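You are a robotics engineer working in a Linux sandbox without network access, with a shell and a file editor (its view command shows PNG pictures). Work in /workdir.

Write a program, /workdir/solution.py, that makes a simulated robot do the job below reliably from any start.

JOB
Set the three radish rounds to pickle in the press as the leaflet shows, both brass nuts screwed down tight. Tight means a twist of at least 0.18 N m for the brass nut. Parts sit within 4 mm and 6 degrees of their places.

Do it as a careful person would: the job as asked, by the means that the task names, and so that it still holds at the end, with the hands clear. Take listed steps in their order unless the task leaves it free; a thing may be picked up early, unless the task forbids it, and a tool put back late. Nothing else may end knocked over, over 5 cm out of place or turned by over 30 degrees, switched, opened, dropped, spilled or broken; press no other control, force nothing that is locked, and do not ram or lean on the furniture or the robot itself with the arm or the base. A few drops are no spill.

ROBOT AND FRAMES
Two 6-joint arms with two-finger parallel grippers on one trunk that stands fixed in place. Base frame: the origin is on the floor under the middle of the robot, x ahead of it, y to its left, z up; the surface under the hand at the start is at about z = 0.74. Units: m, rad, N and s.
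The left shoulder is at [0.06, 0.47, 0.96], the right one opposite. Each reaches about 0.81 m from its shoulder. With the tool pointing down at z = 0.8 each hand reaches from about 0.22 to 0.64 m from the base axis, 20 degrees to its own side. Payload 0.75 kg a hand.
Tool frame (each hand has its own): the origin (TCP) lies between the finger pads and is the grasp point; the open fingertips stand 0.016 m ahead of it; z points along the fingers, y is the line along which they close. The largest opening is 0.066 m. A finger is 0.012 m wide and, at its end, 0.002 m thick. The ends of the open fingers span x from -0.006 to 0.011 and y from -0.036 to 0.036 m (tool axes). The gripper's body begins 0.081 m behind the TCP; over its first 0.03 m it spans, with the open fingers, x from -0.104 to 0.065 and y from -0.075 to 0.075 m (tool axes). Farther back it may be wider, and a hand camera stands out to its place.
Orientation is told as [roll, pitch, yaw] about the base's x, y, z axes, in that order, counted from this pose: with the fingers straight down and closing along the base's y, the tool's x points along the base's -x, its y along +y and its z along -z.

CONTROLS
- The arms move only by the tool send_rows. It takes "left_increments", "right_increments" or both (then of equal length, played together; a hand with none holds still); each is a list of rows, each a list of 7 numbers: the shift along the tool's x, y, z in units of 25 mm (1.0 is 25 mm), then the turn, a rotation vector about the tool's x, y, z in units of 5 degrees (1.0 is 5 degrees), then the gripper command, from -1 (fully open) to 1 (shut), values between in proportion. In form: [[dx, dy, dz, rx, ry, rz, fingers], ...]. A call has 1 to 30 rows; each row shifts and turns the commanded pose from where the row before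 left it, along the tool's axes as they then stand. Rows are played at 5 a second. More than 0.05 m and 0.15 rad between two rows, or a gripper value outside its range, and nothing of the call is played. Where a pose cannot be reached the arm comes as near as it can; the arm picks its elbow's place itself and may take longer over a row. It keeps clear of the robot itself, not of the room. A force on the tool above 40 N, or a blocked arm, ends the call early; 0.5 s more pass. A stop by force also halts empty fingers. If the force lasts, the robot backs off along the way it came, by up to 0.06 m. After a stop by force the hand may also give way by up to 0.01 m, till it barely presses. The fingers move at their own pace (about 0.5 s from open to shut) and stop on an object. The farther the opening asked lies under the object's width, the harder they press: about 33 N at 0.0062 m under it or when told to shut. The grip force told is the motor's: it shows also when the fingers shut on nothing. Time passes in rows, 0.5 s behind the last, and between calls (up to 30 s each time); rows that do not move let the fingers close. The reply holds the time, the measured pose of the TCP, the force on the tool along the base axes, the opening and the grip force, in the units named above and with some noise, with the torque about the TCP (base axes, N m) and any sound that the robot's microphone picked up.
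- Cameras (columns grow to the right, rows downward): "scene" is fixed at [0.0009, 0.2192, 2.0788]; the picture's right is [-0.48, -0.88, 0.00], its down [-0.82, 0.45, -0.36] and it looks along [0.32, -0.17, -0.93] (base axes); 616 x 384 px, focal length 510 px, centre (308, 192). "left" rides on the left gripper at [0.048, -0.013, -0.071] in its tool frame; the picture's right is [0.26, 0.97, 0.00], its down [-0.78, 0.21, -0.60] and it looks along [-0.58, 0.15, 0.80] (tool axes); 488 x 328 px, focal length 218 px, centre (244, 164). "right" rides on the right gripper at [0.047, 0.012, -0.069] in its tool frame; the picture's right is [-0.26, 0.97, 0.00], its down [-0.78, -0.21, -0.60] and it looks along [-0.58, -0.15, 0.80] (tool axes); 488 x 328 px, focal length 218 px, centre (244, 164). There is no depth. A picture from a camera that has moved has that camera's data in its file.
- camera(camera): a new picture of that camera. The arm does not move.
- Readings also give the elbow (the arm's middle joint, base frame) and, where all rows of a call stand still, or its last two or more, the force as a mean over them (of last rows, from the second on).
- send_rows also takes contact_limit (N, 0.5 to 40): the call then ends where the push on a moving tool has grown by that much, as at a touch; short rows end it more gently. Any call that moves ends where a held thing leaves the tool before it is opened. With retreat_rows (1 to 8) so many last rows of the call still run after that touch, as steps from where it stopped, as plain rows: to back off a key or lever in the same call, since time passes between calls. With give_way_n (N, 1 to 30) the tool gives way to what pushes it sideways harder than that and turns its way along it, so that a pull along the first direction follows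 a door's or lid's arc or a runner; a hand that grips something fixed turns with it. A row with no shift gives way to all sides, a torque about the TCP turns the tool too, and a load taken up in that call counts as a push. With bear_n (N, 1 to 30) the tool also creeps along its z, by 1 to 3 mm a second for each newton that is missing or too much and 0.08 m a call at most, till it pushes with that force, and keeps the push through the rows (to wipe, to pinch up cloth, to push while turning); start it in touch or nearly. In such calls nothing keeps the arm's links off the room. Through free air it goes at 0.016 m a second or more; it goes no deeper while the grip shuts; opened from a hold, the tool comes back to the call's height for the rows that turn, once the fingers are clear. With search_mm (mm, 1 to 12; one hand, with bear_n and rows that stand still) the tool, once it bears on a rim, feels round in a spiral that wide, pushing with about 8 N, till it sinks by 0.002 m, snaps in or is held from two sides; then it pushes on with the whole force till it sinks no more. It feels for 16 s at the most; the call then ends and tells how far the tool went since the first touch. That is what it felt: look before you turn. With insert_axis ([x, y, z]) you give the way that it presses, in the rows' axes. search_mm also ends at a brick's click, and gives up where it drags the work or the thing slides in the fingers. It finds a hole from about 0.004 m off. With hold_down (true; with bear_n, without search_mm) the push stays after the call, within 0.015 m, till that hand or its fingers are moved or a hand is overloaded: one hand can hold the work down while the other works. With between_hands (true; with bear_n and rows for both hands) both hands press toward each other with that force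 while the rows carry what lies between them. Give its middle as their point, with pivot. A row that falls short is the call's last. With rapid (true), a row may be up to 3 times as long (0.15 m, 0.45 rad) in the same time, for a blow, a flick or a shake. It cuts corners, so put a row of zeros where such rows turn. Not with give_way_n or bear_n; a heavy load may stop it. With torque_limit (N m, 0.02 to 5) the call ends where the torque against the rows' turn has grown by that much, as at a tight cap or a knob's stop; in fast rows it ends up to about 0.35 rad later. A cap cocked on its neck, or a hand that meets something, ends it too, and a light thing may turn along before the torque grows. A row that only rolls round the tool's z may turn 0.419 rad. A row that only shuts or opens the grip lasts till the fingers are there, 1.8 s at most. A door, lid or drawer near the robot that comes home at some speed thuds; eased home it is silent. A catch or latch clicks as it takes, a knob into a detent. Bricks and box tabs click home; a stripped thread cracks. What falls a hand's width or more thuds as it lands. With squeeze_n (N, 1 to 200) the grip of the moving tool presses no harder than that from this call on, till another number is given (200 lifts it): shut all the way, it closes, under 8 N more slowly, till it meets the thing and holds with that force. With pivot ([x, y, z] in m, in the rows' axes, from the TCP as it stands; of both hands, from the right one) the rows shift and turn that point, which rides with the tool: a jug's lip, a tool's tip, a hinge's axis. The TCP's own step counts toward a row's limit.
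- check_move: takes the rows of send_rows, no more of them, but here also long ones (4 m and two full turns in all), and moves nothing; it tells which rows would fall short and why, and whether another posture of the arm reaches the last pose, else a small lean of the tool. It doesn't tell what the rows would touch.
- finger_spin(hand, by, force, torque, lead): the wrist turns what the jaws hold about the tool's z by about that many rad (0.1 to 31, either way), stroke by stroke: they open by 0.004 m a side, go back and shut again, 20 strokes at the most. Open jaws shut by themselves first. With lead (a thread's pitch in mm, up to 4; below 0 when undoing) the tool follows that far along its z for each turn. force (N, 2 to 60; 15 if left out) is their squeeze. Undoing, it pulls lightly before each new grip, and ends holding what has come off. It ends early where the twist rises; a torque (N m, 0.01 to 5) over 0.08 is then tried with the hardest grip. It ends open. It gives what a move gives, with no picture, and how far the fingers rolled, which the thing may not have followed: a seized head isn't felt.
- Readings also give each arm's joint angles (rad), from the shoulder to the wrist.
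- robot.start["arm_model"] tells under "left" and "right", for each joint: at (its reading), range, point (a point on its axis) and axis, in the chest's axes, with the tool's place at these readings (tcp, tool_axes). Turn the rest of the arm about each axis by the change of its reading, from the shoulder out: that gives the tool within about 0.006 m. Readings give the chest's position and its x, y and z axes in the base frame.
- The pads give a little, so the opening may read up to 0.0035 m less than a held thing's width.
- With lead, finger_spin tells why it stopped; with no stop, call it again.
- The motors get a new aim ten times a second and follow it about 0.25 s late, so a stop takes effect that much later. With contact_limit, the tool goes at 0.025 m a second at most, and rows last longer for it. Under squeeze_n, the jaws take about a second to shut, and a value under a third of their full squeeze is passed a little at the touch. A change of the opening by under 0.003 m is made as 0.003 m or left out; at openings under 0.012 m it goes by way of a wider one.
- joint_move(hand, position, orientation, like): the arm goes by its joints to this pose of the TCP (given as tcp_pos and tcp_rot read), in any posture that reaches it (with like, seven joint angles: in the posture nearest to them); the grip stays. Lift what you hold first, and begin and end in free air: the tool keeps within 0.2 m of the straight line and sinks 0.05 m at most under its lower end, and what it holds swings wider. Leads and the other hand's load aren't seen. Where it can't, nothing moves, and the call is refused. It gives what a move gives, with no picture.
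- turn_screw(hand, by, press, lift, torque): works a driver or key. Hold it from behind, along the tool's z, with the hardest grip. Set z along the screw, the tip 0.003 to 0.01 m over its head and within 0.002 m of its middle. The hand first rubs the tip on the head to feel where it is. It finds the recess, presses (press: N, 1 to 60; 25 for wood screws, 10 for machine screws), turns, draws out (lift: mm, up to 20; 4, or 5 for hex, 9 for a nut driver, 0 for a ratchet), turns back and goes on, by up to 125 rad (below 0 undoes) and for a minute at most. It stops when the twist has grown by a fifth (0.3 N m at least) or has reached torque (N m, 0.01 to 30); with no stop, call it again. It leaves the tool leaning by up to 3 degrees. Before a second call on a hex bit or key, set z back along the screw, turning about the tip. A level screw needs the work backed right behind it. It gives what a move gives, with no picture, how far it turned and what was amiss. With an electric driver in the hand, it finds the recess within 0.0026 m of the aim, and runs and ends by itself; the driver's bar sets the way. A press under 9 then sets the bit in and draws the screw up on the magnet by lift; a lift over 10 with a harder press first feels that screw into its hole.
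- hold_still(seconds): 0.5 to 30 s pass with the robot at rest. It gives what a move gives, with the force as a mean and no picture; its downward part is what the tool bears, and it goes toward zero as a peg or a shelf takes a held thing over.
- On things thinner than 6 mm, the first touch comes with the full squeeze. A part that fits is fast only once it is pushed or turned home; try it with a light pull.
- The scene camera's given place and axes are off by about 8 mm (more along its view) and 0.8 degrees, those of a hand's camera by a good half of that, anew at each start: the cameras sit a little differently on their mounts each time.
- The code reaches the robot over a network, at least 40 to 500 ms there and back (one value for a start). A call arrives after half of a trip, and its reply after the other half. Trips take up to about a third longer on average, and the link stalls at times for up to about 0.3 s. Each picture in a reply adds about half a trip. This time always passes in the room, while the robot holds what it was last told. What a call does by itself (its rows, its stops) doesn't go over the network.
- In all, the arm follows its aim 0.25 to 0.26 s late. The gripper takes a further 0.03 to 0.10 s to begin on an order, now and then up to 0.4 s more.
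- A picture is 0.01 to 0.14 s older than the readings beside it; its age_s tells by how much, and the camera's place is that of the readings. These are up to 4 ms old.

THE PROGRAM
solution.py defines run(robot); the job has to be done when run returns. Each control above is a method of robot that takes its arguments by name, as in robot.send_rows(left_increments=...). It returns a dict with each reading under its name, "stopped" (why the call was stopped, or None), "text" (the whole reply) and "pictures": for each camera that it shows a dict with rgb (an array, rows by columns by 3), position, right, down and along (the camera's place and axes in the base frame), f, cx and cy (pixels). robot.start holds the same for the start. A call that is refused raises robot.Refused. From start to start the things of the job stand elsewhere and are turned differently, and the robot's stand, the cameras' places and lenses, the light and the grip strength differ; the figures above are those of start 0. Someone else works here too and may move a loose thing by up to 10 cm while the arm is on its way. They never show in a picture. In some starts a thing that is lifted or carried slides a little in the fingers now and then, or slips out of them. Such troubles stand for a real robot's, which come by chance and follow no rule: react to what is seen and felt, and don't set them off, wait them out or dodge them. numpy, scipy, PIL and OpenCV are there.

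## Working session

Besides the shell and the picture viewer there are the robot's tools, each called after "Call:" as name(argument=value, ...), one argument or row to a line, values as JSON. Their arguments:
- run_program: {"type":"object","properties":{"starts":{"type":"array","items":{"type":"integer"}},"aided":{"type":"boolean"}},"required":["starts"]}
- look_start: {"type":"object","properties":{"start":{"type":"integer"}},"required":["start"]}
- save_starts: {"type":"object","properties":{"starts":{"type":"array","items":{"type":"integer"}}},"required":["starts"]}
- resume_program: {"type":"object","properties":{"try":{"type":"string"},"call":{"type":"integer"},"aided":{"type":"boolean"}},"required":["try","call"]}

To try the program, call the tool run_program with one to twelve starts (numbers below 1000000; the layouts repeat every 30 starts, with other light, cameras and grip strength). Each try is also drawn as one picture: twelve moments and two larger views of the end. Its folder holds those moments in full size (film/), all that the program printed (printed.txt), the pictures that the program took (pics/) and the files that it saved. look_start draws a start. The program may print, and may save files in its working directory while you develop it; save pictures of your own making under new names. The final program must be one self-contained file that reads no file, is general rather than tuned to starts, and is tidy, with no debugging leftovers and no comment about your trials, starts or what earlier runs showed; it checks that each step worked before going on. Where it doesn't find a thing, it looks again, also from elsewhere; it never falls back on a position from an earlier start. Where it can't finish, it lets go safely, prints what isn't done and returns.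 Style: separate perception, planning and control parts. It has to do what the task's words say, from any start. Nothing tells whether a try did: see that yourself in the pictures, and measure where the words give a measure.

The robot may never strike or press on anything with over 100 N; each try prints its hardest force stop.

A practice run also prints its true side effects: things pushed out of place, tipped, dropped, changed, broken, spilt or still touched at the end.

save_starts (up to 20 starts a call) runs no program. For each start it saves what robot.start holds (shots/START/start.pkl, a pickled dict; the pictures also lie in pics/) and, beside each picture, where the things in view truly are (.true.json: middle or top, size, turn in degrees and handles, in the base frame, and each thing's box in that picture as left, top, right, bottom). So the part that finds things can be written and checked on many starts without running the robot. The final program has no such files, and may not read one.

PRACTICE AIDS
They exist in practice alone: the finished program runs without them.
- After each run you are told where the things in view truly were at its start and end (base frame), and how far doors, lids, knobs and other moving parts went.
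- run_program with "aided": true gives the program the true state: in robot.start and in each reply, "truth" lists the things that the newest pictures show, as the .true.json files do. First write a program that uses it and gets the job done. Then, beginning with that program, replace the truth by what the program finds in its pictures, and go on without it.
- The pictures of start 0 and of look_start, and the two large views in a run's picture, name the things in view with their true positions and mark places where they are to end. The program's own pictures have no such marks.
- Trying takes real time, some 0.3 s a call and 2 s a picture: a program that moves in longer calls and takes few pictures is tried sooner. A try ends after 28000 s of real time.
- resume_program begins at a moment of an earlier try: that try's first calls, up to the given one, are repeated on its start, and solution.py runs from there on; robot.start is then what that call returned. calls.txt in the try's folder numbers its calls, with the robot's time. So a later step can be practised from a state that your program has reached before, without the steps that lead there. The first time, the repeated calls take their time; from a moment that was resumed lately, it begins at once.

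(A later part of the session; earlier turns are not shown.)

View /workdir/tmp/a.png

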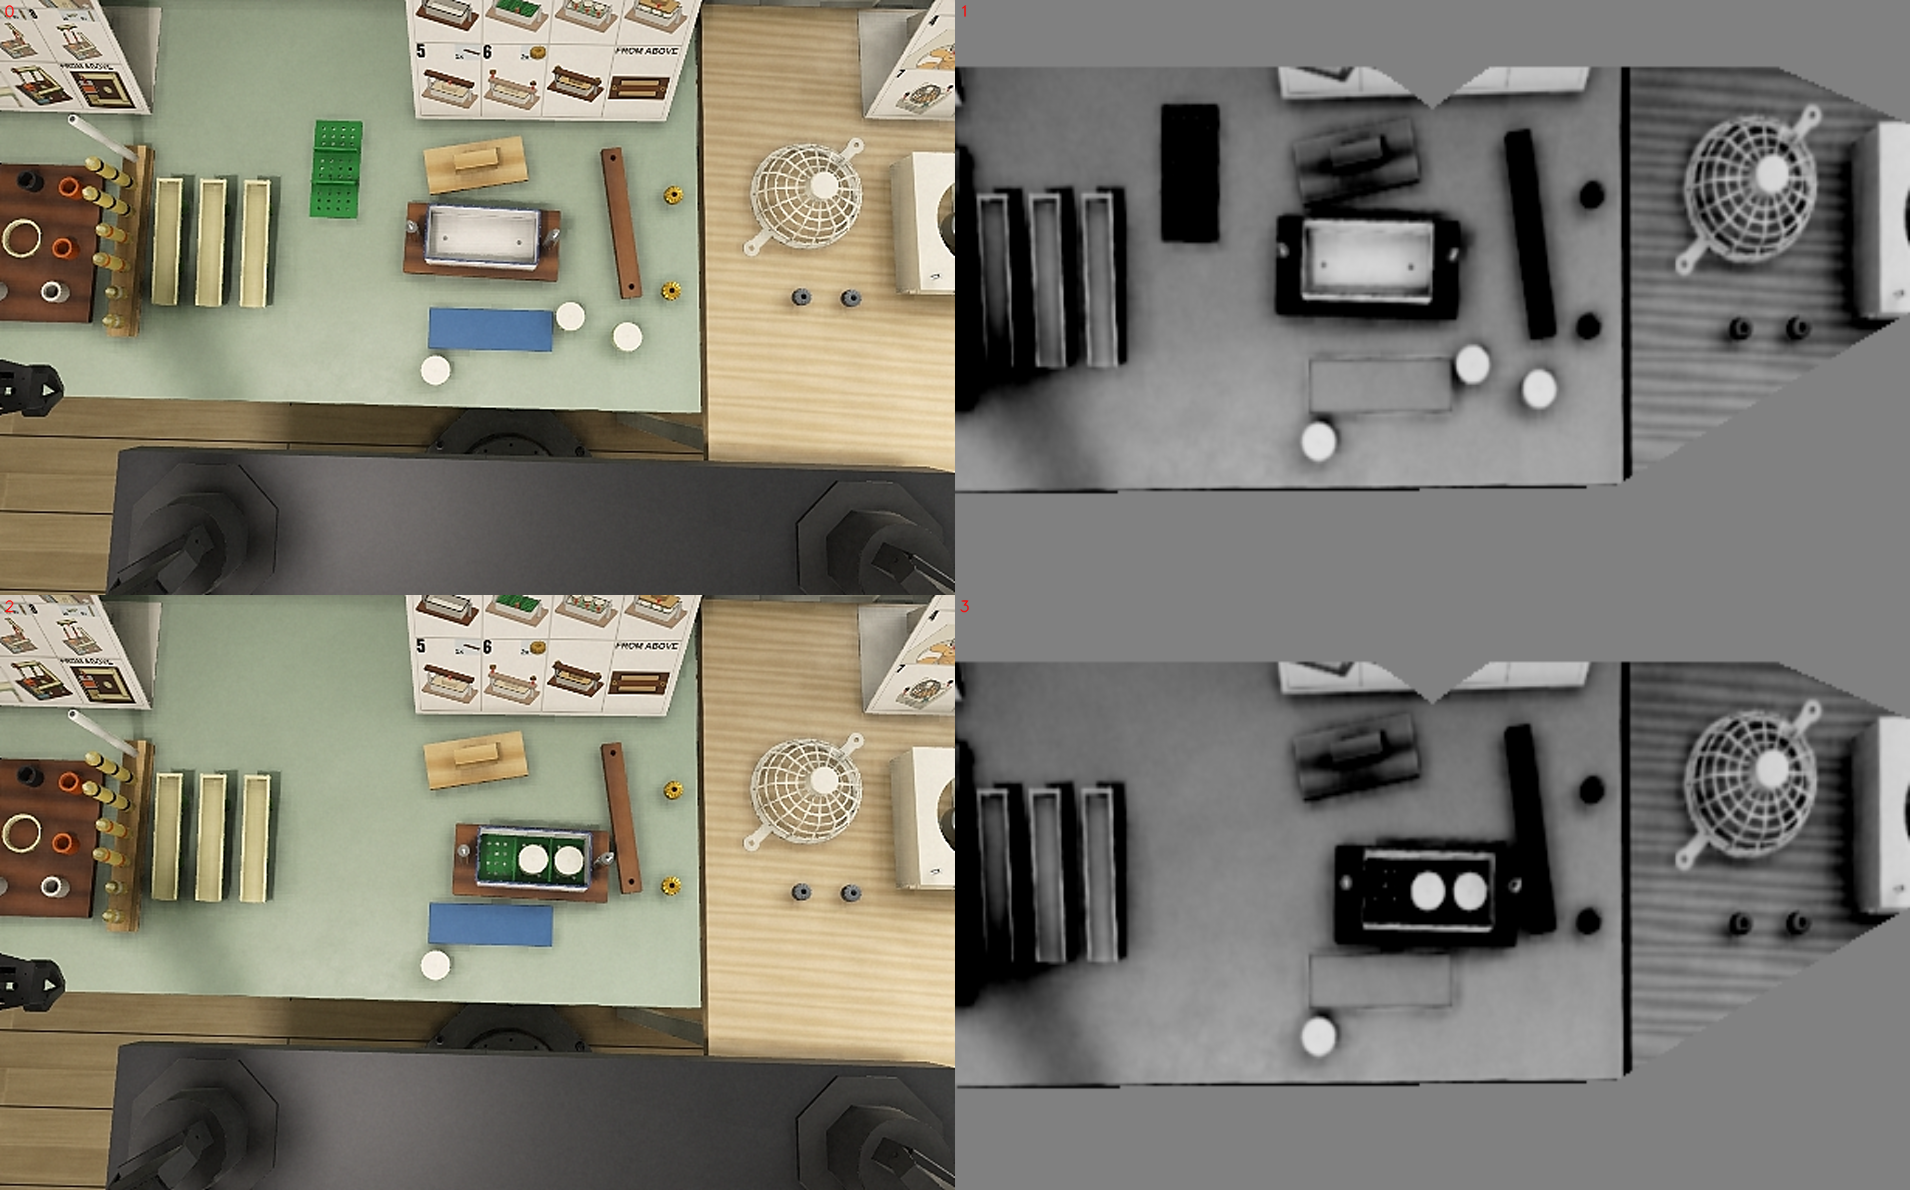

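```bash
cd /workdir; wc -l src/*; cat src/32_survey.py
```

```text
    20 src/00_head.py
   113 src/10_geometry.py
   190 src/20_parts.py
    90 src/21_robot.py
   245 src/30_fitting.py
   131 src/31_calibration.py
   309 src/32_survey.py
    67 src/40_poses.py
   121 src/41_room.py
    79 src/42_grips.py
   334 src/43_planner.py
   205 src/50_arm.py
   157 src/60_bench.py
   147 src/61_skills.py
   261 src/62_fitting_in.py
    80 src/70_job.py
  2549 total


# ======================================================================================
# Perception: finding things on the table
# ======================================================================================

BACK = 0.715  # the work area ends this far ahead
CLEAR, FAINT = 0.42, 0.09  # the evidence that one picture gives of a thing


class Raster:
    """Square cells over the work area; rows run along x and columns along y."""

    ORIGIN, EXTENT = np.array([0.12, -0.66]), np.array([0.72, 1.32])

    def __init__(self, cell):
        self.cell = cell
        self.shape = tuple(np.round(self.EXTENT / cell).astype(int))

    def points(self, z):
        cells = np.dstack(np.indices(self.shape))
        return np.dstack([self.ORIGIN + (cells + 0.5) * self.cell, np.full(self.shape, z)])

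    def cells(self, points):
        cells = ((points[..., :2] - self.ORIGIN) / self.cell).astype(np.int32)
        return cells[..., 0].clip(0, self.shape[0] - 1), cells[..., 1].clip(0, self.shape[1] - 1)

    def hull(self, points):
        cells = (points[:, :2] - self.ORIGIN) / self.cell - 0.5
        return cv2.convexHull(np.round(cells[:, ::-1]).astype(np.int32))

    def resampled(self, image):
        return cv2.resize(image.astype(np.float32), self.shape[::-1], interpolation=cv2.INTER_NEAREST)

    def disc(self, radius):
        return cv2.getStructuringElement(cv2.MORPH_ELLIPSE, (2 * round(radius / self.cell) + 1,) * 2)


def ramp(values, low, high):
    return np.clip((values - low) / (high - low), 0, 1).astype(np.float32)


class TopView:
    """A picture laid flat on the table, with its colours told relative to the table's."""

    RASTER, LEVEL = Raster(0.003), TABLE_Z + 0.014

    def __init__(self, picture):
        self.picture = picture
        self.points = self.RASTER.points(self.LEVEL)
        pixels = picture.project(np.eye(4), self.points)
        self.seen = sample(picture.blocked, pixels) == 0
        logs = np.log(sample(cv2.GaussianBlur(picture.rgb, (0, 0), 0.7), pixels) + 8)
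        colours = np.dstack([logs[..., 0] - logs[..., 1], logs[..., 2] - logs[..., 1], logs[..., 1]])
        middle = (np.abs(self.points[..., :2] - [0.49, 0]) < [0.2, 0.33]).all(2) & self.seen
        pale = colours[middle & (colours[..., 2] > 4.5) & (colours[..., 0] < 0.04)]
        table = np.median(pale, axis=0) if len(pale) else np.zeros(3)
        red, blue, light = np.moveaxis(colours - table, 2, 0)
        self.whiteness = (blue + light).astype(np.float32)
        self.classes = {
            "brown": ramp(red, 0.14, 0.26) * ramp(-light, 0.1, 0.22),
            "green": ramp(-red, 0.2, 0.35) * ramp(-blue, 0.15, 0.3),
            "tan": ramp(red - blue, 0.1, 0.25) * ramp(light, -0.45, -0.3) * ramp(red, -0.06, 0),
            "gold": ramp(-blue, 0.33, 0.5) * ramp(red, -0.2, -0.05) * ramp(light, -0.8, -0.55),
            "blue": ramp(blue - red, 0.18, 0.3) * ramp(blue, 0.02, 0.12),
        }
        painted = (np.abs(red) < 0.085) & (np.abs(blue) < 0.11) & (np.abs(light + 0.15) < 0.5)
        wooden = (np.abs(red - 0.1) < 0.1) & (np.abs(blue + 0.2) < 0.2) & (np.abs(light) < 0.35)
        smooth = np.hypot(*np.gradient(self.whiteness)) < 0.035
        self.table = (painted | wooden & (self.points[..., 1] < 0)) & smooth & self.seen
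        self.top = self._table_top(painted & self.seen)
        reach = np.min([np.linalg.norm(self.points[..., :2] - s[:2], axis=2)
                        for s in SHOULDER.values()], axis=0)
        self.area = (self.top > 0) & self.seen & (reach < 0.80) & (self.points[..., 0] < 0.76)

    def _table_top(self, painted):
        """The hull of the broad patches that have the table's colour."""
        painted = cv2.morphologyEx(painted.astype(np.uint8), cv2.MORPH_OPEN, self.RASTER.disc(0.012))
        _, labels, stats, _ = cv2.connectedComponentsWithStats(painted)
        broad = self.points[(painted > 0) & (stats[labels, cv2.CC_STAT_AREA] > 600)]
        top = np.zeros_like(painted)
        return cv2.fillConvexPoly(top, self.RASTER.hull(broad), 1) if len(broad) else top

    def _mean(self, image, stencil):
        stencil = stencil.astype(np.float32) / stencil.sum()
        seen = self.seen.astype(np.float32)
        return cv2.filter2D(image * seen, -1, stencil) / np.maximum(cv2.filter2D(seen, -1, stencil), 0.6)

    def _scores(self, shape, yaw):
        """How well the shape, so turned, matches at each cell."""
        half = math.ceil((shape.size[0] / 2 + 0.03) / self.RASTER.cell)
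        offsets = (np.dstack(np.indices((2 * half + 1,) * 2)) - half) * self.RASTER.cell
        local = offsets @ rot_z(yaw)[:2, :2]
        outside = ((np.abs(local) - shape.size[:2] / 2).max(2) if shape.symmetry
                   else np.linalg.norm(local, axis=2) - shape.size[0] / 2)
        inside, ring = outside < -0.002, (outside > 0.003) & (outside < 0.012)
        if shape is RADISH:
            sector = np.arctan2(local[..., 1], local[..., 0]) // (math.pi / 3)
            around = np.sort([self._mean(self.whiteness, ring & (sector == k)) for k in range(-3, 3)], 0)
            contrast = self._mean(self.whiteness, inside) - (around[-1] + around[-2]) / 2
            return 4 * np.minimum(contrast, self._mean(self.whiteness, inside) + 0.2)
        if shape is TUB:
            inside &= (np.abs(local) > [0.09, 0.046]).any(2)
        image = self.classes[CUE_NAMES[shape.cue[0]]]
        return self._mean(image, inside) - self._mean(image, ring)

    def candidates(self, shape, count):
        """Where the shape may lie, the most likely first, as points at LEVEL and turns."""
        yaws = np.arange(0, shape.symmetry or 0.01, math.pi / 24)
        scores = np.array([self._scores(shape, yaw) for yaw in yaws])
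        best, found = scores.max(0) * self.area, []
        while len(found) < count and best.max() > 0.22:
            cell = np.unravel_index(best.argmax(), best.shape)
            found.append((self.points[cell], yaws[scores[:, cell[0], cell[1]].argmax()]))
            best[np.linalg.norm(self.points - self.points[cell], axis=2) < 0.7 * shape.size[1]] = 0
        return found


class Thing:
    """A part on the table; seat is its pose along the tub's axes once it is in place.

    Its shape is that of its kind, unless it has toppled.
    """

    def __init__(self, kind):
        self.kind, self.shape, self.pose, self.seat = kind, kind, None, None
        self.stopovers = self.attempts = 0  # how often it was put down on the way, and in the tub

    @property
    def position(self):
        return self.pose[:3, 3]

    def lose(self):
        self.shape, self.pose, self.seat = self.kind, None, None


def resting_doubt(shape, shift_mm, turn_deg):
    """Covariance of a thing that lies flat. No picture tells the tilt of a round one."""
    height, tilt = (1.5, 0.6) if shape.symmetry else (3.0, 0.2)
    return spread(np.array([shift_mm, shift_mm, height]), np.array([tilt, tilt, turn_deg]))


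def fit_in_hand(picture, shape, tool, hold, widths):
    """Fit a held thing; a wider search is believed only if it does clearly better."""
    doubt = spread(np.array([2.5, 1.0, 3.0]), np.array([1.5, 3.0, 1.5]) if shape.symmetry else 0.1)
    doubt, best = carried(doubt, tool, tool @ hold), None
    for width in widths:
        sighting = fit(picture, shape, tool @ hold, width ** 2 * doubt)
        if best is None or sighting.count > 1.08 * best.count + 3:
            best = sighting
        if best.support > 0.92:
            break
    return best


def tilt_in_hand(picture, shape, pinch, T):
    """How far a held thing has turned from the pose T about the pinch; a right angle if it is unseen."""
    doubt = spread(np.array([1.0, 0.5, 1.0]), np.array([0.1, 15.0, 0.1]))
    sighting = fit(picture, shape, T, carried(doubt, pinch, T))
    return tilt_of(inverse(T) @ sighting.pose) if sighting.support > 0.35 else math.pi / 2


def fit_nut(picture, T, others):
    """The shape that tells best on which side a nut near T lies, and its sighting; in doubt, upright."""
    guesses = [(NUT, 0), (UPTURNED_NUT, 0), *((FALLEN_NUT, k * math.pi / 6) for k in range(12))]
    found = [(shape, fit(picture, shape, T @ turn_pose(yaw), resting_doubt(shape, 6, 12), others, tries=2))
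             for shape, yaw in guesses]
    return max(found, key=lambda pair: pair[1].count * pair[1].support ** 3 * (2.5 if pair[0] is NUT else 1))


def evidence(T, found):
    """How well the sightings, a list for each picture, bear out that a thing lies at T."""
    return sum(max((s.support ** 3 * math.exp(-(apart(s.pose, T) / 0.018) ** 2) for s in sightings), default=0)
               for sightings in found)


class World:
    """Where the parts are, where the table is bare, and where other things stand."""

    def __init__(self):
        self.tub, self.grid, self.plate = Thing(TUB), Thing(GRID), Thing(PLATE)
        self.bar, self.board = Thing(BAR), Thing(BOARD)
        self.radishes, self.nuts = [Thing(RADISH) for _ in range(3)], [Thing(NUT) for _ in range(2)]
        self.things = [self.tub, self.board, self.grid, self.plate, self.bar, *self.radishes, *self.nuts]
        self.bare = self.clutter = None
        self.refuted = []  # poses at which a thing was wrongly thought to lie

    def others(self, *excluded):
        return [(t.shape, t.pose) for t in self.things if t.pose is not None and t not in excluded]

    def missing(self):
        return [t for t in self.things if t.pose is None and t is not self.board]

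    def loose_within(self, points, *excluded):
        """The parts, not yet in place, that reach into the hull of these points; nearest first."""
        def outline(corners):
            return cv2.convexHull(np.float32(corners[:, :2] / MM))

        loose = [t for t in self.things[2:] if t.pose is not None and t.seat is None and t not in excluded and
                 cv2.intersectConvexConvex(outline(points), outline(apply(t.pose, t.shape.corners)))[0]]
        return sorted(loose, key=lambda t: np.linalg.norm(t.position - points.mean(0)))

    def place(self, thing, T):
        """Set the pose of a thing; the tub keeps its x axis to the left, and takes its contents along."""
        thing.pose = T @ turn_pose(math.pi) if thing is self.tub and T[1, 0] < 0 else T
        for seated in self.things:
            if thing is self.tub and seated.seat is not None:
                seated.pose = thing.pose @ seated.seat

    def put(self, thing, seat):
        """Note that a thing has this pose along the tub's axes."""
        thing.seat, thing.pose = seat, self.tub.pose @ seat

    def level_under(self, point, thing):
        """Height of whatever the thing would rest on with its middle over this point."""
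        tops = [(t.pose[2, 3], t.shape.top_at(apply(inverse(t.pose), point))) for t in self.things
                if t.pose is not None and t is not thing and (t.shape.symmetry or t.seat is not None)]
        return max((base + top for base, top in tops if top and thing.shape not in (TUB, BOARD)), default=TABLE_Z)

    def in_tub(self, thing):
        return (np.abs(apply(inverse(self.tub.pose), thing.position)[:2]) < GRID.size[:2] / 2).all()

    def leans(self, thing):
        """Whether a round thing lies partly on the board's edge."""
        if thing.shape.symmetry or self.board.pose is None:
            return False
        beyond = (np.abs(apply(inverse(self.board.pose), thing.position)) - BOARD.size / 2)[:2].max()
        return -0.005 < beyond < thing.shape.size[0] / 2

    def resting(self, thing):
        """A thing's pose without the tilt and the height that one viewpoint has made out."""
        return flat_pose(*thing.position[:2], yaw_of(thing.pose), self.level_under(thing.position, thing))

    def lay_flat(self, thing):
        self.place(thing, self.resting(thing))

    def _confirm(self, view, thing, point, yaw):
        """Fit the thing on the first surface along the line of sight; None if the picture does not bear it out."""
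        eye, shape = view.picture.place[:3, 3], thing.shape
        for level in TABLE_Z + np.arange(110, -1, -2) * MM:
            top = level + shape.centres[0, 2] + shape.slabs[0, 2]
            T = flat_pose(*(eye + (point - eye) * (eye[2] - top) / (eye[2] - point[2]))[:2], yaw, level)
            if 0 <= self.level_under(T[:3, 3], thing) - level < 0.003:
                break
        sighting = fit(view.picture, shape, T, resting_doubt(shape, 6, 4), self.others(thing), tries=2)
        return sighting if sighting.support > 0.45 and sighting.count >= 12 else None

    def search(self, pictures, wanted):
        """Find those of the wanted things that have no pose; the best attested sightings go first."""
        views = [TopView(picture) for picture in pictures]
        for shape in dict.fromkeys(t.shape for t in wanted if t.pose is None):
            kin = [t for t in self.things if t.kind is shape]
            lacking = [t for t in kin if t.pose is None and t in wanted]
            found = [[sighting for place in view.candidates(shape, len(kin) + 2)
                      if (sighting := self._confirm(view, lacking[0], *place))] for view in views]
            rated = [(evidence(sighting.pose, found), sighting.pose) for sighting in itertools.chain(*found)]
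            for weight, T in sorted(rated, key=lambda pair: -min(pair[0], CLEAR * len(views))):
                least = CLEAR if any(apart(T, other) < 0.015 for other in self.refuted) else FAINT
                if (lacking and weight > least * math.sqrt(len(views))
                        and all(t.pose is None or apart(T, t.pose) > 0.7 * shape.size[0] for t in kin)):
                    self.place(lacking.pop(0), T)

    def refute(self, thing):
        """Forget where a thing is; only clear evidence puts it there again."""
        self.refuted.append(thing.pose)
        thing.lose()

    def renew(self, picture):
        """Drop the poses that the picture does not bear out, and search for those things."""
        for thing in self.things:
            if thing.pose is not None and thing.seat is None:
                sighting = fit(picture, thing.shape, thing.pose, resting_doubt(thing.shape, 5, 3),
                               self.others(thing), tries=1)
                if sighting.support < 0.45 or sighting.count < 12:
                    thing.lose()
                elif np.abs(apply(sighting.pose - thing.pose, thing.shape.corners)).max() > 0.006:
                    self.place(thing, sighting.pose)
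        self.search([picture], self.things)

    def chart(self, picture):
        """Take what is neither table nor one of the parts for clutter to be kept clear of."""
        view = TopView(picture)
        parts, eye = np.zeros_like(view.top), picture.place[:3, 3]
        for shape, T in self.others():
            corners = apply(T, shape.corners)
            thrown = eye + (corners - eye) * (eye[2] - view.LEVEL) / (eye[2] - corners[:, 2:])
            cv2.fillConvexPoly(parts, view.RASTER.hull(np.vstack([corners, thrown])), 1)
        ahead = view.points[..., 0]
        clutter = ~view.table & ((view.top > 0) | (ahead > 0.36))
        clutter = cv2.morphologyEx(clutter.astype(np.uint8), cv2.MORPH_CLOSE, view.RASTER.disc(0.006))
        clutter[cv2.dilate(parts, view.RASTER.disc(0.012)) > 0] = 0
        clutter = cv2.morphologyEx(clutter, cv2.MORPH_OPEN, view.RASTER.disc(0.015))
        depth = cv2.distanceTransform(clutter, cv2.DIST_L2, 3) * view.RASTER.cell
        # One picture gives no heights: broad things count as taller, and the back as a wall.
        self.clutter = np.maximum(clutter * (TABLE_Z + 0.055 + 0.3 * depth), TABLE_Z + 1.5 * (ahead - BACK))
        self.bare = (view.top > 0) & (self.clutter <= TABLE_Z)


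def scene_picture(record, correction=np.eye(4)):
    return Picture(record["rgb"], correction @ told_place(record), told_lens(record))


def scene_correction(record, rough_tub, tub):
    """The motion of the scene camera that makes it agree with the hands about the tub."""
    picture = scene_picture(record)
    doubt = carried(spread(np.array([8, 8, 20]), 0.8), picture.place, rough_tub)
    seen = fit(picture, TUB, rough_tub, doubt / 4 + resting_doubt(TUB, 3, 1)).pose
    level = flat_pose(*seen[:2, 3], yaw_of(seen), seen[2, 3])
    return flat_pose(*tub[:2, 3], yaw_of(tub)) @ inverse(level)
```

```bash
cd /workdir; cat src/42_grips.py src/43_planner.py
```

```text
# ======================================================================================
# Planning: how each part can be held, and where it belongs
# ======================================================================================

PINCH = np.array([2.5, 0.0, 8.0]) * MM  # the point of the tool that is put on a grip's spot
# Shut fingers that slide a thing: how far they lean, and how far the hand is swung (degrees).
PRESS_STYLES = [(0, 0), (20, 0), (33, 0), (40, 0), (47, 0),
                *((lean, side * swing) for lean, swing in ((34, 90), (40, 90), (40, 30), (47, 60), (51, 20))
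                  for side in (-1, 1))]
LEANS = (-30, -25, -20, -15, -8, 0, 8, 15, 20, 25, 30, 35, 40, 45)


class Grips:
    """Tool poses along a thing's own axes. The fingers always close level."""

    def __init__(self, shape, spots, facings, width, squeeze):
        styles = list(itertools.product(spots, np.radians(facings), np.radians(LEANS)))
        turns = [tool_turn(facing, lean) for _, facing, lean in styles]
        self.poses = np.array([pose(np.array(spot) * MM - R @ PINCH, R)
                               for (spot, _, _), R in zip(styles, turns)])
        self.spots = np.array([spot for spot, _, _ in styles]) * MM
        self.leans = np.array([lean for _, _, lean in styles])
        self.costs = 0.6 * self.leans ** 2 + 8 * np.linalg.norm(self.spots[:, :2], axis=1)
        self.turns = np.array([turn_pose(yaw) for yaw in
                               np.arange(0, 6.28, shape.symmetry or math.pi / 12)])
        self.width, self.squeeze = width * MM, squeeze


GRIPS = {
    GRID: Grips(GRID, [(28, y, 18) for y in (-20, -10, 0, 10, 20)], (-90, 90), 4, 30),
    RADISH: Grips(RADISH, [(0, 0, 20)], (0,), 46, 12),
    PLATE: Grips(PLATE, [(x, 0, 25) for x in (-22, -11, 0, 11, 22)], (0,), 26, 30),
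    BAR: Grips(BAR, [(x, 0, 11) for x in (-POST_X, -72, -35, 0, 35, 72)], (0,), 32, 40),
    NUT: Grips(NUT, [(-1.5, 0, 10.5), (0, 0, 14)], (0,), 28, 40),
    UPTURNED_NUT: Grips(UPTURNED_NUT, [(0, 0, 12.5), (0, 0, 10.5)], (0,), 28, 40),
    FALLEN_NUT: Grips(FALLEN_NUT, [(-2, 0, 14)], (0, 180), 28, 40),
    POST: Grips(POST, [(0, 0, 50), (0, 0, 77)], (0,), 18, 40),
}


def tipped(shape):
    """The pose over a spot at which a nut touches down, once the hand has swung from its steepest lean."""
    T = pose(rotation=rot_y(math.radians(80)))
    corners = apply(T, shape.corners)
    return shifted(T, -np.r_[corners[:, :2].mean(0), corners[:, 2].min()])


# A seat lies along the tub's axes; a part enters it from so high, and styles tells which grips do.
Seat = namedtuple("Seat", "name shape pose entry styles")


def seat(name, shape, x, z, entry, styles=True):
    return Seat(name, shape, pose(np.array([x, 0, z]) * MM), (entry - z) * MM, styles)


GRID_SEAT = seat("the grid in the tub", GRID, 0, 22, 66)
RADISH_SEATS = [seat(f"a radish round in bay {k + 2}", RADISH, 56 * k, 27, 66) for k in (0, -1, 1)]
PLATE_SEAT = seat("the plate on the rounds", PLATE, 0, 49, 66)
BAR_SEAT = seat("the bar on the posts", BAR, 0, 89, 117,
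                (GRIPS[BAR].leans >= 0) & (GRIPS[BAR].spots[:, 0] < -0.1))
NUT_SEATS = [seat(f"nut {k + 1} screwed tight", NUT, POST_X * side, 105, 117,
                  (GRIPS[NUT].leans == 0) & (GRIPS[NUT].spots[:, 2] < 0.012))
             for k, side in enumerate((-1, 1))]
SEATS = [GRID_SEAT, *RADISH_SEATS, PLATE_SEAT, BAR_SEAT, *NUT_SEATS]


def fills(thing, seat):
    """Whether the thing was seen to sit right; the margin grows toward the 4 mm allowed, try by try."""
    if thing.shape is not seat.shape or thing.seat is None:
        return False
    gap = (thing.seat - seat.pose)[:3, 3]
    return (np.linalg.norm(gap[:2]) < min(0.0025 + 0.0005 * thing.attempts, 0.0045)
            and abs(gap[2]) < 0.006 and tilt_of(thing.seat) < math.radians(5))


def open_seats(world):
    return [seat for seat in SEATS if not any(fills(thing, seat) for thing in world.things)]


# ======================================================================================
# Planning: the next move that brings a part nearer to its seat
# ======================================================================================

# The hand takes the thing at thing.pose @ turn @ grip and lets it go at target @ grip.
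Carry = namedtuple("Carry", "merit thing hand grip turn opening target seat")
Tightening, Tipping = namedtuple("Tightening", Carry._fields), namedtuple("Tipping", Carry._fields)
Option = namedtuple("Option", "merit turn")
Slide = namedtuple("Slide", "thing hand press shift")
Centring = namedtuple("Centring", "thing hand press seat")
Drag = namedtuple("Drag", "hand post grip shift")

TUB_REACH = (0.475, 0.008)  # no farther ahead and aside, each hand gets straight over its post
BOARD_LEEWAY = 0.028


def flood(regions, source):
    """Steps from the source cell to each cell, where each step keeps within one of the regions."""
    steps = np.full(regions[0].shape, np.inf)
    steps[source] = 0
    for count in range(1, sum(steps.shape)):
        kernel = cv2.getStructuringElement(cv2.MORPH_CROSS if count % 2 else cv2.MORPH_RECT, (3, 3))
        for region in regions:
            front = cv2.dilate((region & (steps < count)).astype(np.uint8), kernel) > 0
            steps[front & region & np.isinf(steps)] = count
    return steps


def upright(T):
    return flat_pose(*T[:2, 3], yaw_of(T), T[2, 3])


def widened(points, margin):
    return np.vstack([points + offset for offset in circle(2 * margin, 8)[0]])


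class Planner:
    """Chooses hands, grips and stopovers by the reach and the room that they leave."""

    def __init__(self, world, models):
        self.world, self.models = world, models
        self.random = np.random.default_rng(0)
        self.board_moved = False  # it is eased aside once at the most
        self.tub_rest, self.tub_moves = None, 0  # where the tub was last left, and the moves since
        self.mishaps = {hand: [] for hand in SIDE}  # tool poses at which a step has failed

    def _rate(self, hand, terrain, tools, opening, rise=0.05):
        """Merit of each tool pose, by the reach and the room that it leaves."""
        model = self.models[hand]
        slack = np.minimum(reach_slack(model, tools), reach_slack(model, raised(tools, rise)))
        room = np.full(slack.shape, -1.0)
        room[slack > 0] = terrain.room(tools[slack > 0], hand_points(hand, opening))
        merits = np.minimum(slack / 0.08, 1) + 0.1 * slack + 14 * np.sqrt(np.abs(room))
        return np.where(room < 0, -np.inf, merits - self._distrust(hand, tools))

    def _merits(self, hand, terrain, shape, T, opening, rise=0.05):
        """Merit of each grip (rows) at each turn that leaves the thing the same (columns)."""
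        grips = GRIPS[shape]
        tools = (T @ grips.turns)[None] @ grips.poses[:, None]
        return self._rate(hand, terrain, tools, opening, rise) - grips.costs[:, None] / 2

    def _distrust(self, hand, tools):
        """How often steps have failed at or over these tool poses."""
        return sum((np.linalg.norm((tools - failed)[..., :2, 3], axis=-1) < 0.012) * 0.7 *
                   (np.linalg.norm((tools - failed)[..., :3, :3], axis=(-1, -2)) < 0.17)
                   for failed in self.mishaps[hand])

    def _options(self, terrain, shape, T, opening, rise=0.05, styles=True):
        """For each hand and grip: its merit at the best of those turns, and that turn."""
        merits = np.array([self._merits(hand, terrain, shape, T, opening, rise) for hand in SIDE])
        return Option(np.where(styles, merits.max(2), -np.inf), merits.argmax(2))

    def _seat_options(self, terrain, seat):
        return self._options(terrain, seat.shape, self.world.tub.pose @ seat.pose,
                             GRIPS[seat.shape].width + 0.002, seat.entry + 0.005, seat.styles)

    def _pick_options(self, terrain, thing):
        """Open wide where there is room, else narrowly."""
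        found = []
        for gap, cost in ((0.016, 0.0), (0.007, 0.6)):
            opening = GRIPS[thing.shape].width + gap
            option = self._options(terrain, thing.shape, self.world.resting(thing), opening)
            found.append((Option(option.merit - cost, option.turn), opening))
        return found

    @staticmethod
    def _pairing(first, second):
        """Merits of holding on from one pose to the other; the worse end counts the more."""
        return np.minimum(first.merit, second.merit) + (first.merit + second.merit) / 2

    def _carry(self, thing, picks, place, target, seat=None):
        grips, carries = GRIPS[thing.shape], []
        for pick, opening in picks:
            merits = self._pairing(pick, place)
            best = np.unravel_index(merits.argmax(), merits.shape)
            carries.append(Carry(merits[best], thing, list(SIDE)[best[0]], grips.poses[best[1]],
                                 grips.turns[pick.turn[best]], opening,
                                 target @ grips.turns[place.turn[best]], seat))
        return self._best(carries)

    @staticmethod
    def _best(carries):
        return max((c for c in carries if c and c.merit > -np.inf), key=lambda c: c.merit, default=None)

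    def direct(self, thing, seat):
        terrain = Terrain(self.world, thing)
        return self._carry(thing, self._pick_options(terrain, thing), self._seat_options(terrain, seat),
                           self.world.tub.pose @ seat.pose, seat)

    def _free_spots(self, terrain, thing):
        """Poses on the table or the board at which the thing would lie well clear of all else."""
        places = list(itertools.product(np.arange(0.24, 0.64, 0.015), np.arange(-0.4, 0.41, 0.015)))
        yaws = np.arange(0, thing.shape.symmetry or 0.1, math.pi / 8)
        spots = []
        for level, margin in ((TABLE_Z, 0.016), (TABLE_Z + BOARD.size[2], 0.008)):
            poses = np.array([flat_pose(x, y, yaw, level) for x, y in places for yaw in yaws])
            spots += list(poses[terrain.crowding(thing.shape, poses, margin) == 0])
        return np.reshape(spots, (-1, 4, 4))[self.random.permutation(len(spots))[:300]]

    def _turned_spots(self, terrain, thing):
        """Free spots, each at all the turns that leave the thing the same."""
        spots = (self._free_spots(terrain, thing)[:, None] @ GRIPS[thing.shape].turns).reshape(-1, 4, 4)
        if not len(spots):
            raise Setback(f"there is no free spot for the {thing.shape.name}")
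        return spots

    def stopover(self, thing, seat=None, keep_off=None):
        """A carry to a free spot: one from which the seat is reached, or one off the given points."""
        terrain, shape = Terrain(self.world, thing), thing.shape
        if keep_off is not None:
            terrain.reserve(keep_off)
        picks = self._pick_options(terrain, thing)
        if not any(np.isfinite(pick.merit).any() for pick, _ in picks):
            return None
        onward, carries = seat and self._seat_options(terrain, seat), []
        for spot in self._free_spots(terrain, thing):
            place = self._options(terrain, shape, spot, picks[0][1])
            carry = self._carry(thing, picks, place, spot)
            if carry:
                legs = sorted((carry.merit, self._pairing(place, onward if seat else place).max()))
                way = np.linalg.norm(spot[:3, 3] - thing.position)
                carries.append(carry._replace(merit=0.8 * legs[0] + 0.2 * legs[1] - way - 0.8))
        return self._best(carries)

    def righting(self, nut):
        """Tip a toppled nut toward its foot; where the hand cannot lean so far, carry it into the open."""
        terrain, grips, steepest = Terrain(self.world, nut), GRIPS[nut.shape], len(LEANS) - 1
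        spots, moves = self.random.permutation(self._turned_spots(terrain, nut))[:900], []
        for (pick, opening), (k, hand) in itertools.product(self._pick_options(terrain, nut), enumerate(SIDE)):
            roomy = np.min([self._rate(hand, terrain, spots @ T @ grips.poses[steepest], grips.width + 0.016)
                            for T in (np.eye(4), tipped(nut.shape))], axis=0)
            spot = spots[roomy.argmax()]
            merits = pick.merit[k] + roomy.max() + self._rate(hand, terrain, spot @ grips.poses, opening)
            merits[steepest] += 3
            style = merits.argmax()
            moves.append((Tipping if style == steepest else Carry)(
                merits[style], nut, hand, grips.poses[style], grips.turns[pick.turn[k, style]], opening, spot, None))
        return self._best(moves)

    def rest_for(self, arm):
        """A free spot nearby on which the hand can put down its load, as it now holds it."""
        thing, grips = arm.load, GRIPS[arm.load.shape]
        terrain = Terrain(self.world, thing)
        spots = self._turned_spots(terrain, thing)
        tools = spots @ inverse(arm.hold)
        slack = np.minimum(reach_slack(arm.model, tools), reach_slack(arm.model, raised(tools, 0.05)))
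        room = terrain.room(raised(tools, 0.004), hand_points(arm.hand, grips.width + 0.016))
        ways = np.linalg.norm((tools - arm.tool)[:, :3], axis=(1, 2))
        merits = np.minimum(slack, 0.08) * 20 + 2 * np.sign(room) + 80 * room.clip(0) - 0.3 * ways
        return spots[np.argmax(merits - self._distrust(arm.hand, tools))]

    def _presses(self, thing, shifts, passable):
        """Ways to put shut fingertips on top of the thing, and at which shifts each is feasible."""
        shape, presses, feasible = thing.shape, [], []
        around = Terrain(self.world, thing)
        itself = Terrain(self.world, *(t for t in self.world.things if t is not thing))
        spots = np.array(list(itertools.product((0, -1, 1), (0, -1, 1), (0,))), float)
        spots = (spots if shape.symmetry else unit(spots)) * (shape.size / 2 - 0.011)
        for spot, (lean, swing), hand in itertools.product(spots, np.radians(PRESS_STYLES), SIDE):
            point = apply(thing.pose, spot + shape.top_at(spot) * UP)
            R = tool_turn(bearing(hand, point) + swing, lean, bearing(hand, point))
            press = pose(point - R @ [PINCH[0], 0, FINGERTIP], R)
            press = raised(press, np.abs(R[2, :2]) @ [0.0065, 0.0022])
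            if itself.room(raised(press, 0.003)[None], hand_points(hand, 0.0)) > 0:
                tools, model = shifted(press, shifts), self.models[hand]
                fine = passable & (reach_slack(model, raised(tools, -0.012), 1.205) > 0.005)
                fine &= reach_slack(model, raised(tools, 0.03)) > 0
                fine[fine] = around.room(raised(tools[fine], 0.003), hand_points(hand, 0.0)) >= 0.004
                presses.append((hand, press))
                feasible.append(fine)
        return presses, np.array(feasible)

    def slide(self, thing, seat):
        """A straight slide toward the nearest place at which the thing can be picked up, best for good."""
        terrain, shape, half = Terrain(self.world, thing), thing.shape, 26
        here, cells = (half, half), np.dstack(np.indices((2 * half + 1,) * 2))
        shifts = (cells - here) @ np.eye(2, 3) * 0.01
        poses = shifted(flat_pose(*thing.position[:2], yaw_of(thing.pose)), shifts)
        crowding = terrain.crowding(shape, poses.reshape(-1, 4, 4), 0.008).reshape(poses.shape[:2])
        presses, feasible = self._presses(thing, shifts, crowding <= crowding[here] + 0.5)
        regions = [feasible[[hand == other for other, _ in presses]].any(0) for hand in SIDE]
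        way, onward = flood(regions, here), self._seat_options(terrain, seat)
        merits = np.full(way.shape, -np.inf)
        for cell in map(tuple, cells[np.isfinite(way) & (crowding == 0) & (cells.sum(2) % 2 == 0)]):
            pick = self._options(terrain, shape, poses[cell], GRIPS[shape].width + 0.016)
            merits[cell] = max(self._pairing(pick, onward).max(), 2 * pick.merit.max() - 2.5) - 0.04 * way[cell]
        if np.isinf(merits.max()):
            return None
        rest = flood(regions, np.unravel_index(merits.argmax(), merits.shape))
        for cell in sorted(map(tuple, cells[rest < rest[here] - 1]), key=lambda c: rest[c] + 0.3 * way[c]):
            rows, columns = np.round(np.linspace(here, cell, 2 * half)).astype(int).T
            for k in np.flatnonzero(feasible[:, rows, columns].all(1)):
                return Slide(thing, *presses[k], shifts[cell])
        return None

    def unblock(self, thing):
        """A carry that takes a loose neighbour away from the thing."""
        around = widened(apply(thing.pose, thing.shape.corners), 0.09)
        for other in self.world.loose_within(around, thing):
            carry = self.stopover(other, keep_off=around)
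            if carry:
                return carry
        return None

    def candidates(self, seat):
        """The parts that may go on a seat; of two nuts, the one on the stud or on its side."""
        loose = [t for t in self.world.things if t.kind is seat.shape and t.pose is not None
                 and not any(fills(t, other) for other in SEATS)]
        if seat.shape is NUT:
            side = (self.world.tub.pose[:3, :3] @ seat.pose[:3, 3])[1]
            return sorted(loose, key=lambda t: (t.seat is not None, side * t.position[1]))[-1:]
        return loose

    def toward(self, seat):
        """The best move toward putting a part on the seat."""
        things = self.candidates(seat)
        if not things:
            return None
        if things[0].shape is not seat.shape:
            return self.righting(things[0]) or self.slide(things[0], seat) or self.unblock(things[0])
        direct = self._best(self.direct(t, seat) for t in things if t.stopovers > 1 or not self.world.leans(t))
        if direct and direct.merit > 2.8:
            return direct
        if np.isinf(self._seat_options(Terrain(self.world), seat).merit.max()):
            return None
        return (self._best([direct, *(self.stopover(thing, seat) for thing in things)])
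                or next(filter(None, (self.slide(thing, seat) for thing in things)), None)
                or self.unblock(things[0]))

    def _tub_place(self, tub):
        """The place for the tub between the arms, and how far the board keeps it from there."""
        posts = np.array([(tub @ post)[:2, 3] for post in POST_PLACES])
        posts[:, 0] = np.minimum(posts[:, 0], TUB_REACH[0])
        place = flat_pose(posts[:, 0].mean(), np.clip(tub[1, 3], -TUB_REACH[1], TUB_REACH[1]),
                          math.atan2(*(posts[1] - posts[0])[::-1]), tub[2, 3])
        terrain = Terrain(self.world, *(t for t in self.world.things if t is not self.world.board))
        allowed = terrain.crowding(TUB, tub[None], 0.006)[0] + 0.5
        for short in np.arange(0, 0.08, 0.004):
            lane = np.array([blend(tub, shifted(place, [short, 0, 0]), k / 5) for k in range(1, 6)])
            if terrain.crowding(TUB, lane, 0.006).max() <= allowed:
                return lane[-1], short
        return place, 0.0

    def _short_slide(self, thing, shift):
        """The first hand and press that take the thing so far, if there is one."""
        presses, feasible = self._presses(thing, np.linspace(0, shift, 4), np.ones(4, bool))
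        return next((press for press, fine in zip(presses, feasible) if fine.all()), None)

    def _board_slide(self, distance):
        shift = np.array([-min(distance, BOARD_LEEWAY), 0, 0])
        way = self._short_slide(self.world.board, shift)
        return way and Slide(self.world.board, *way, shift)

    def _stray_move(self, thing):
        """A move that brings a round, which lies astray in the tub, to the nearest open bay."""
        shifts = [((self.world.tub.pose @ seat.pose - thing.pose)[:3, 3] * [1, 1, 0], seat)
                  for seat in open_seats(self.world) if seat.shape is RADISH]
        shift, seat = min(shifts, key=lambda pair: np.linalg.norm(pair[0]))
        way = self._short_slide(thing, shift)
        return Centring(thing, *way, seat) if way else self.direct(thing, seat)

    def _tub_move(self):
        """The next move that brings the tub within easy reach of both arms; None once it is."""
        tub = self.world.tub
        place, short = self._tub_place(upright(tub.pose))
        if short > 0.01 and self.world.board.pose is not None and not self.board_moved:
            self.board_moved = True
            return self._board_slide(short + 0.004) or self._tub_move()
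        if max(np.linalg.norm(((place - tub.pose) @ post)[:2, 3]) for post in POST_PLACES) < 0.009:
            return None
        lane = np.vstack([apply(T, TUB.footprints[0]) for T in (tub.pose, place)])
        for thing in self.world.loose_within(lane, tub):
            carry = self.stopover(thing, keep_off=widened(lane, 0.02))
            if carry:
                return carry
        with_tub, without = Terrain(self.world), Terrain(self.world, tub)
        grips, drags = GRIPS[POST], []
        for post, hand in itertools.product(POST_PLACES, SIDE):
            start = upright(tub.pose) @ post
            shift = (place @ post - start)[:3, 3]
            merits = np.minimum(self._merits(hand, with_tub, POST, start, grips.width + 0.016),
                                self._merits(hand, without, POST, shifted(start, shift), grips.width))
            style, turn = np.unravel_index(merits.argmax(), merits.shape)
            pulling = shift @ unit(start[:3, 3] - tub.position)
            if merits.max() > -np.inf and np.linalg.norm(shift) > 0.005:
                drags.append((pulling + np.linalg.norm(shift) + 0.001 * merits.max(),
                              Drag(hand, post, grips.turns[turn] @ grips.poses[style], shift)))
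        return max(drags, key=lambda drag: drag[0])[1] if drags else None

    def next_move(self, seat):
        """First the tub is brought near, and the nuts out from behind it before it is built up."""
        tub = self.world.tub
        for thing in self.world.things:
            if thing.pose is not None and thing.seat is None:
                self.world.lay_flat(thing)
        if self.tub_rest is None or np.abs(apply(tub.pose - self.tub_rest, TUB.corners)).max() > 0.015:
            move = self._tub_move() if self.tub_moves < 8 else None
            if move:
                self.tub_moves += 1
                return move
            self.tub_rest, self.tub_moves = tub.pose, 0
        for thing in self.candidates(seat):
            if seat.shape is RADISH and self.world.in_tub(thing):
                return self._stray_move(thing)
            if seat.shape is NUT and thing.seat is not None:
                carry = self.direct(thing, seat)
                return carry and Tightening(*carry)
        for nut_seat in NUT_SEATS if seat is PLATE_SEAT else ():
            move = self.toward(nut_seat)
            if move and (isinstance(move, Slide) or move.seat is None) and move.thing.stopovers < 2:
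                return move
        return self.toward(seat)
```

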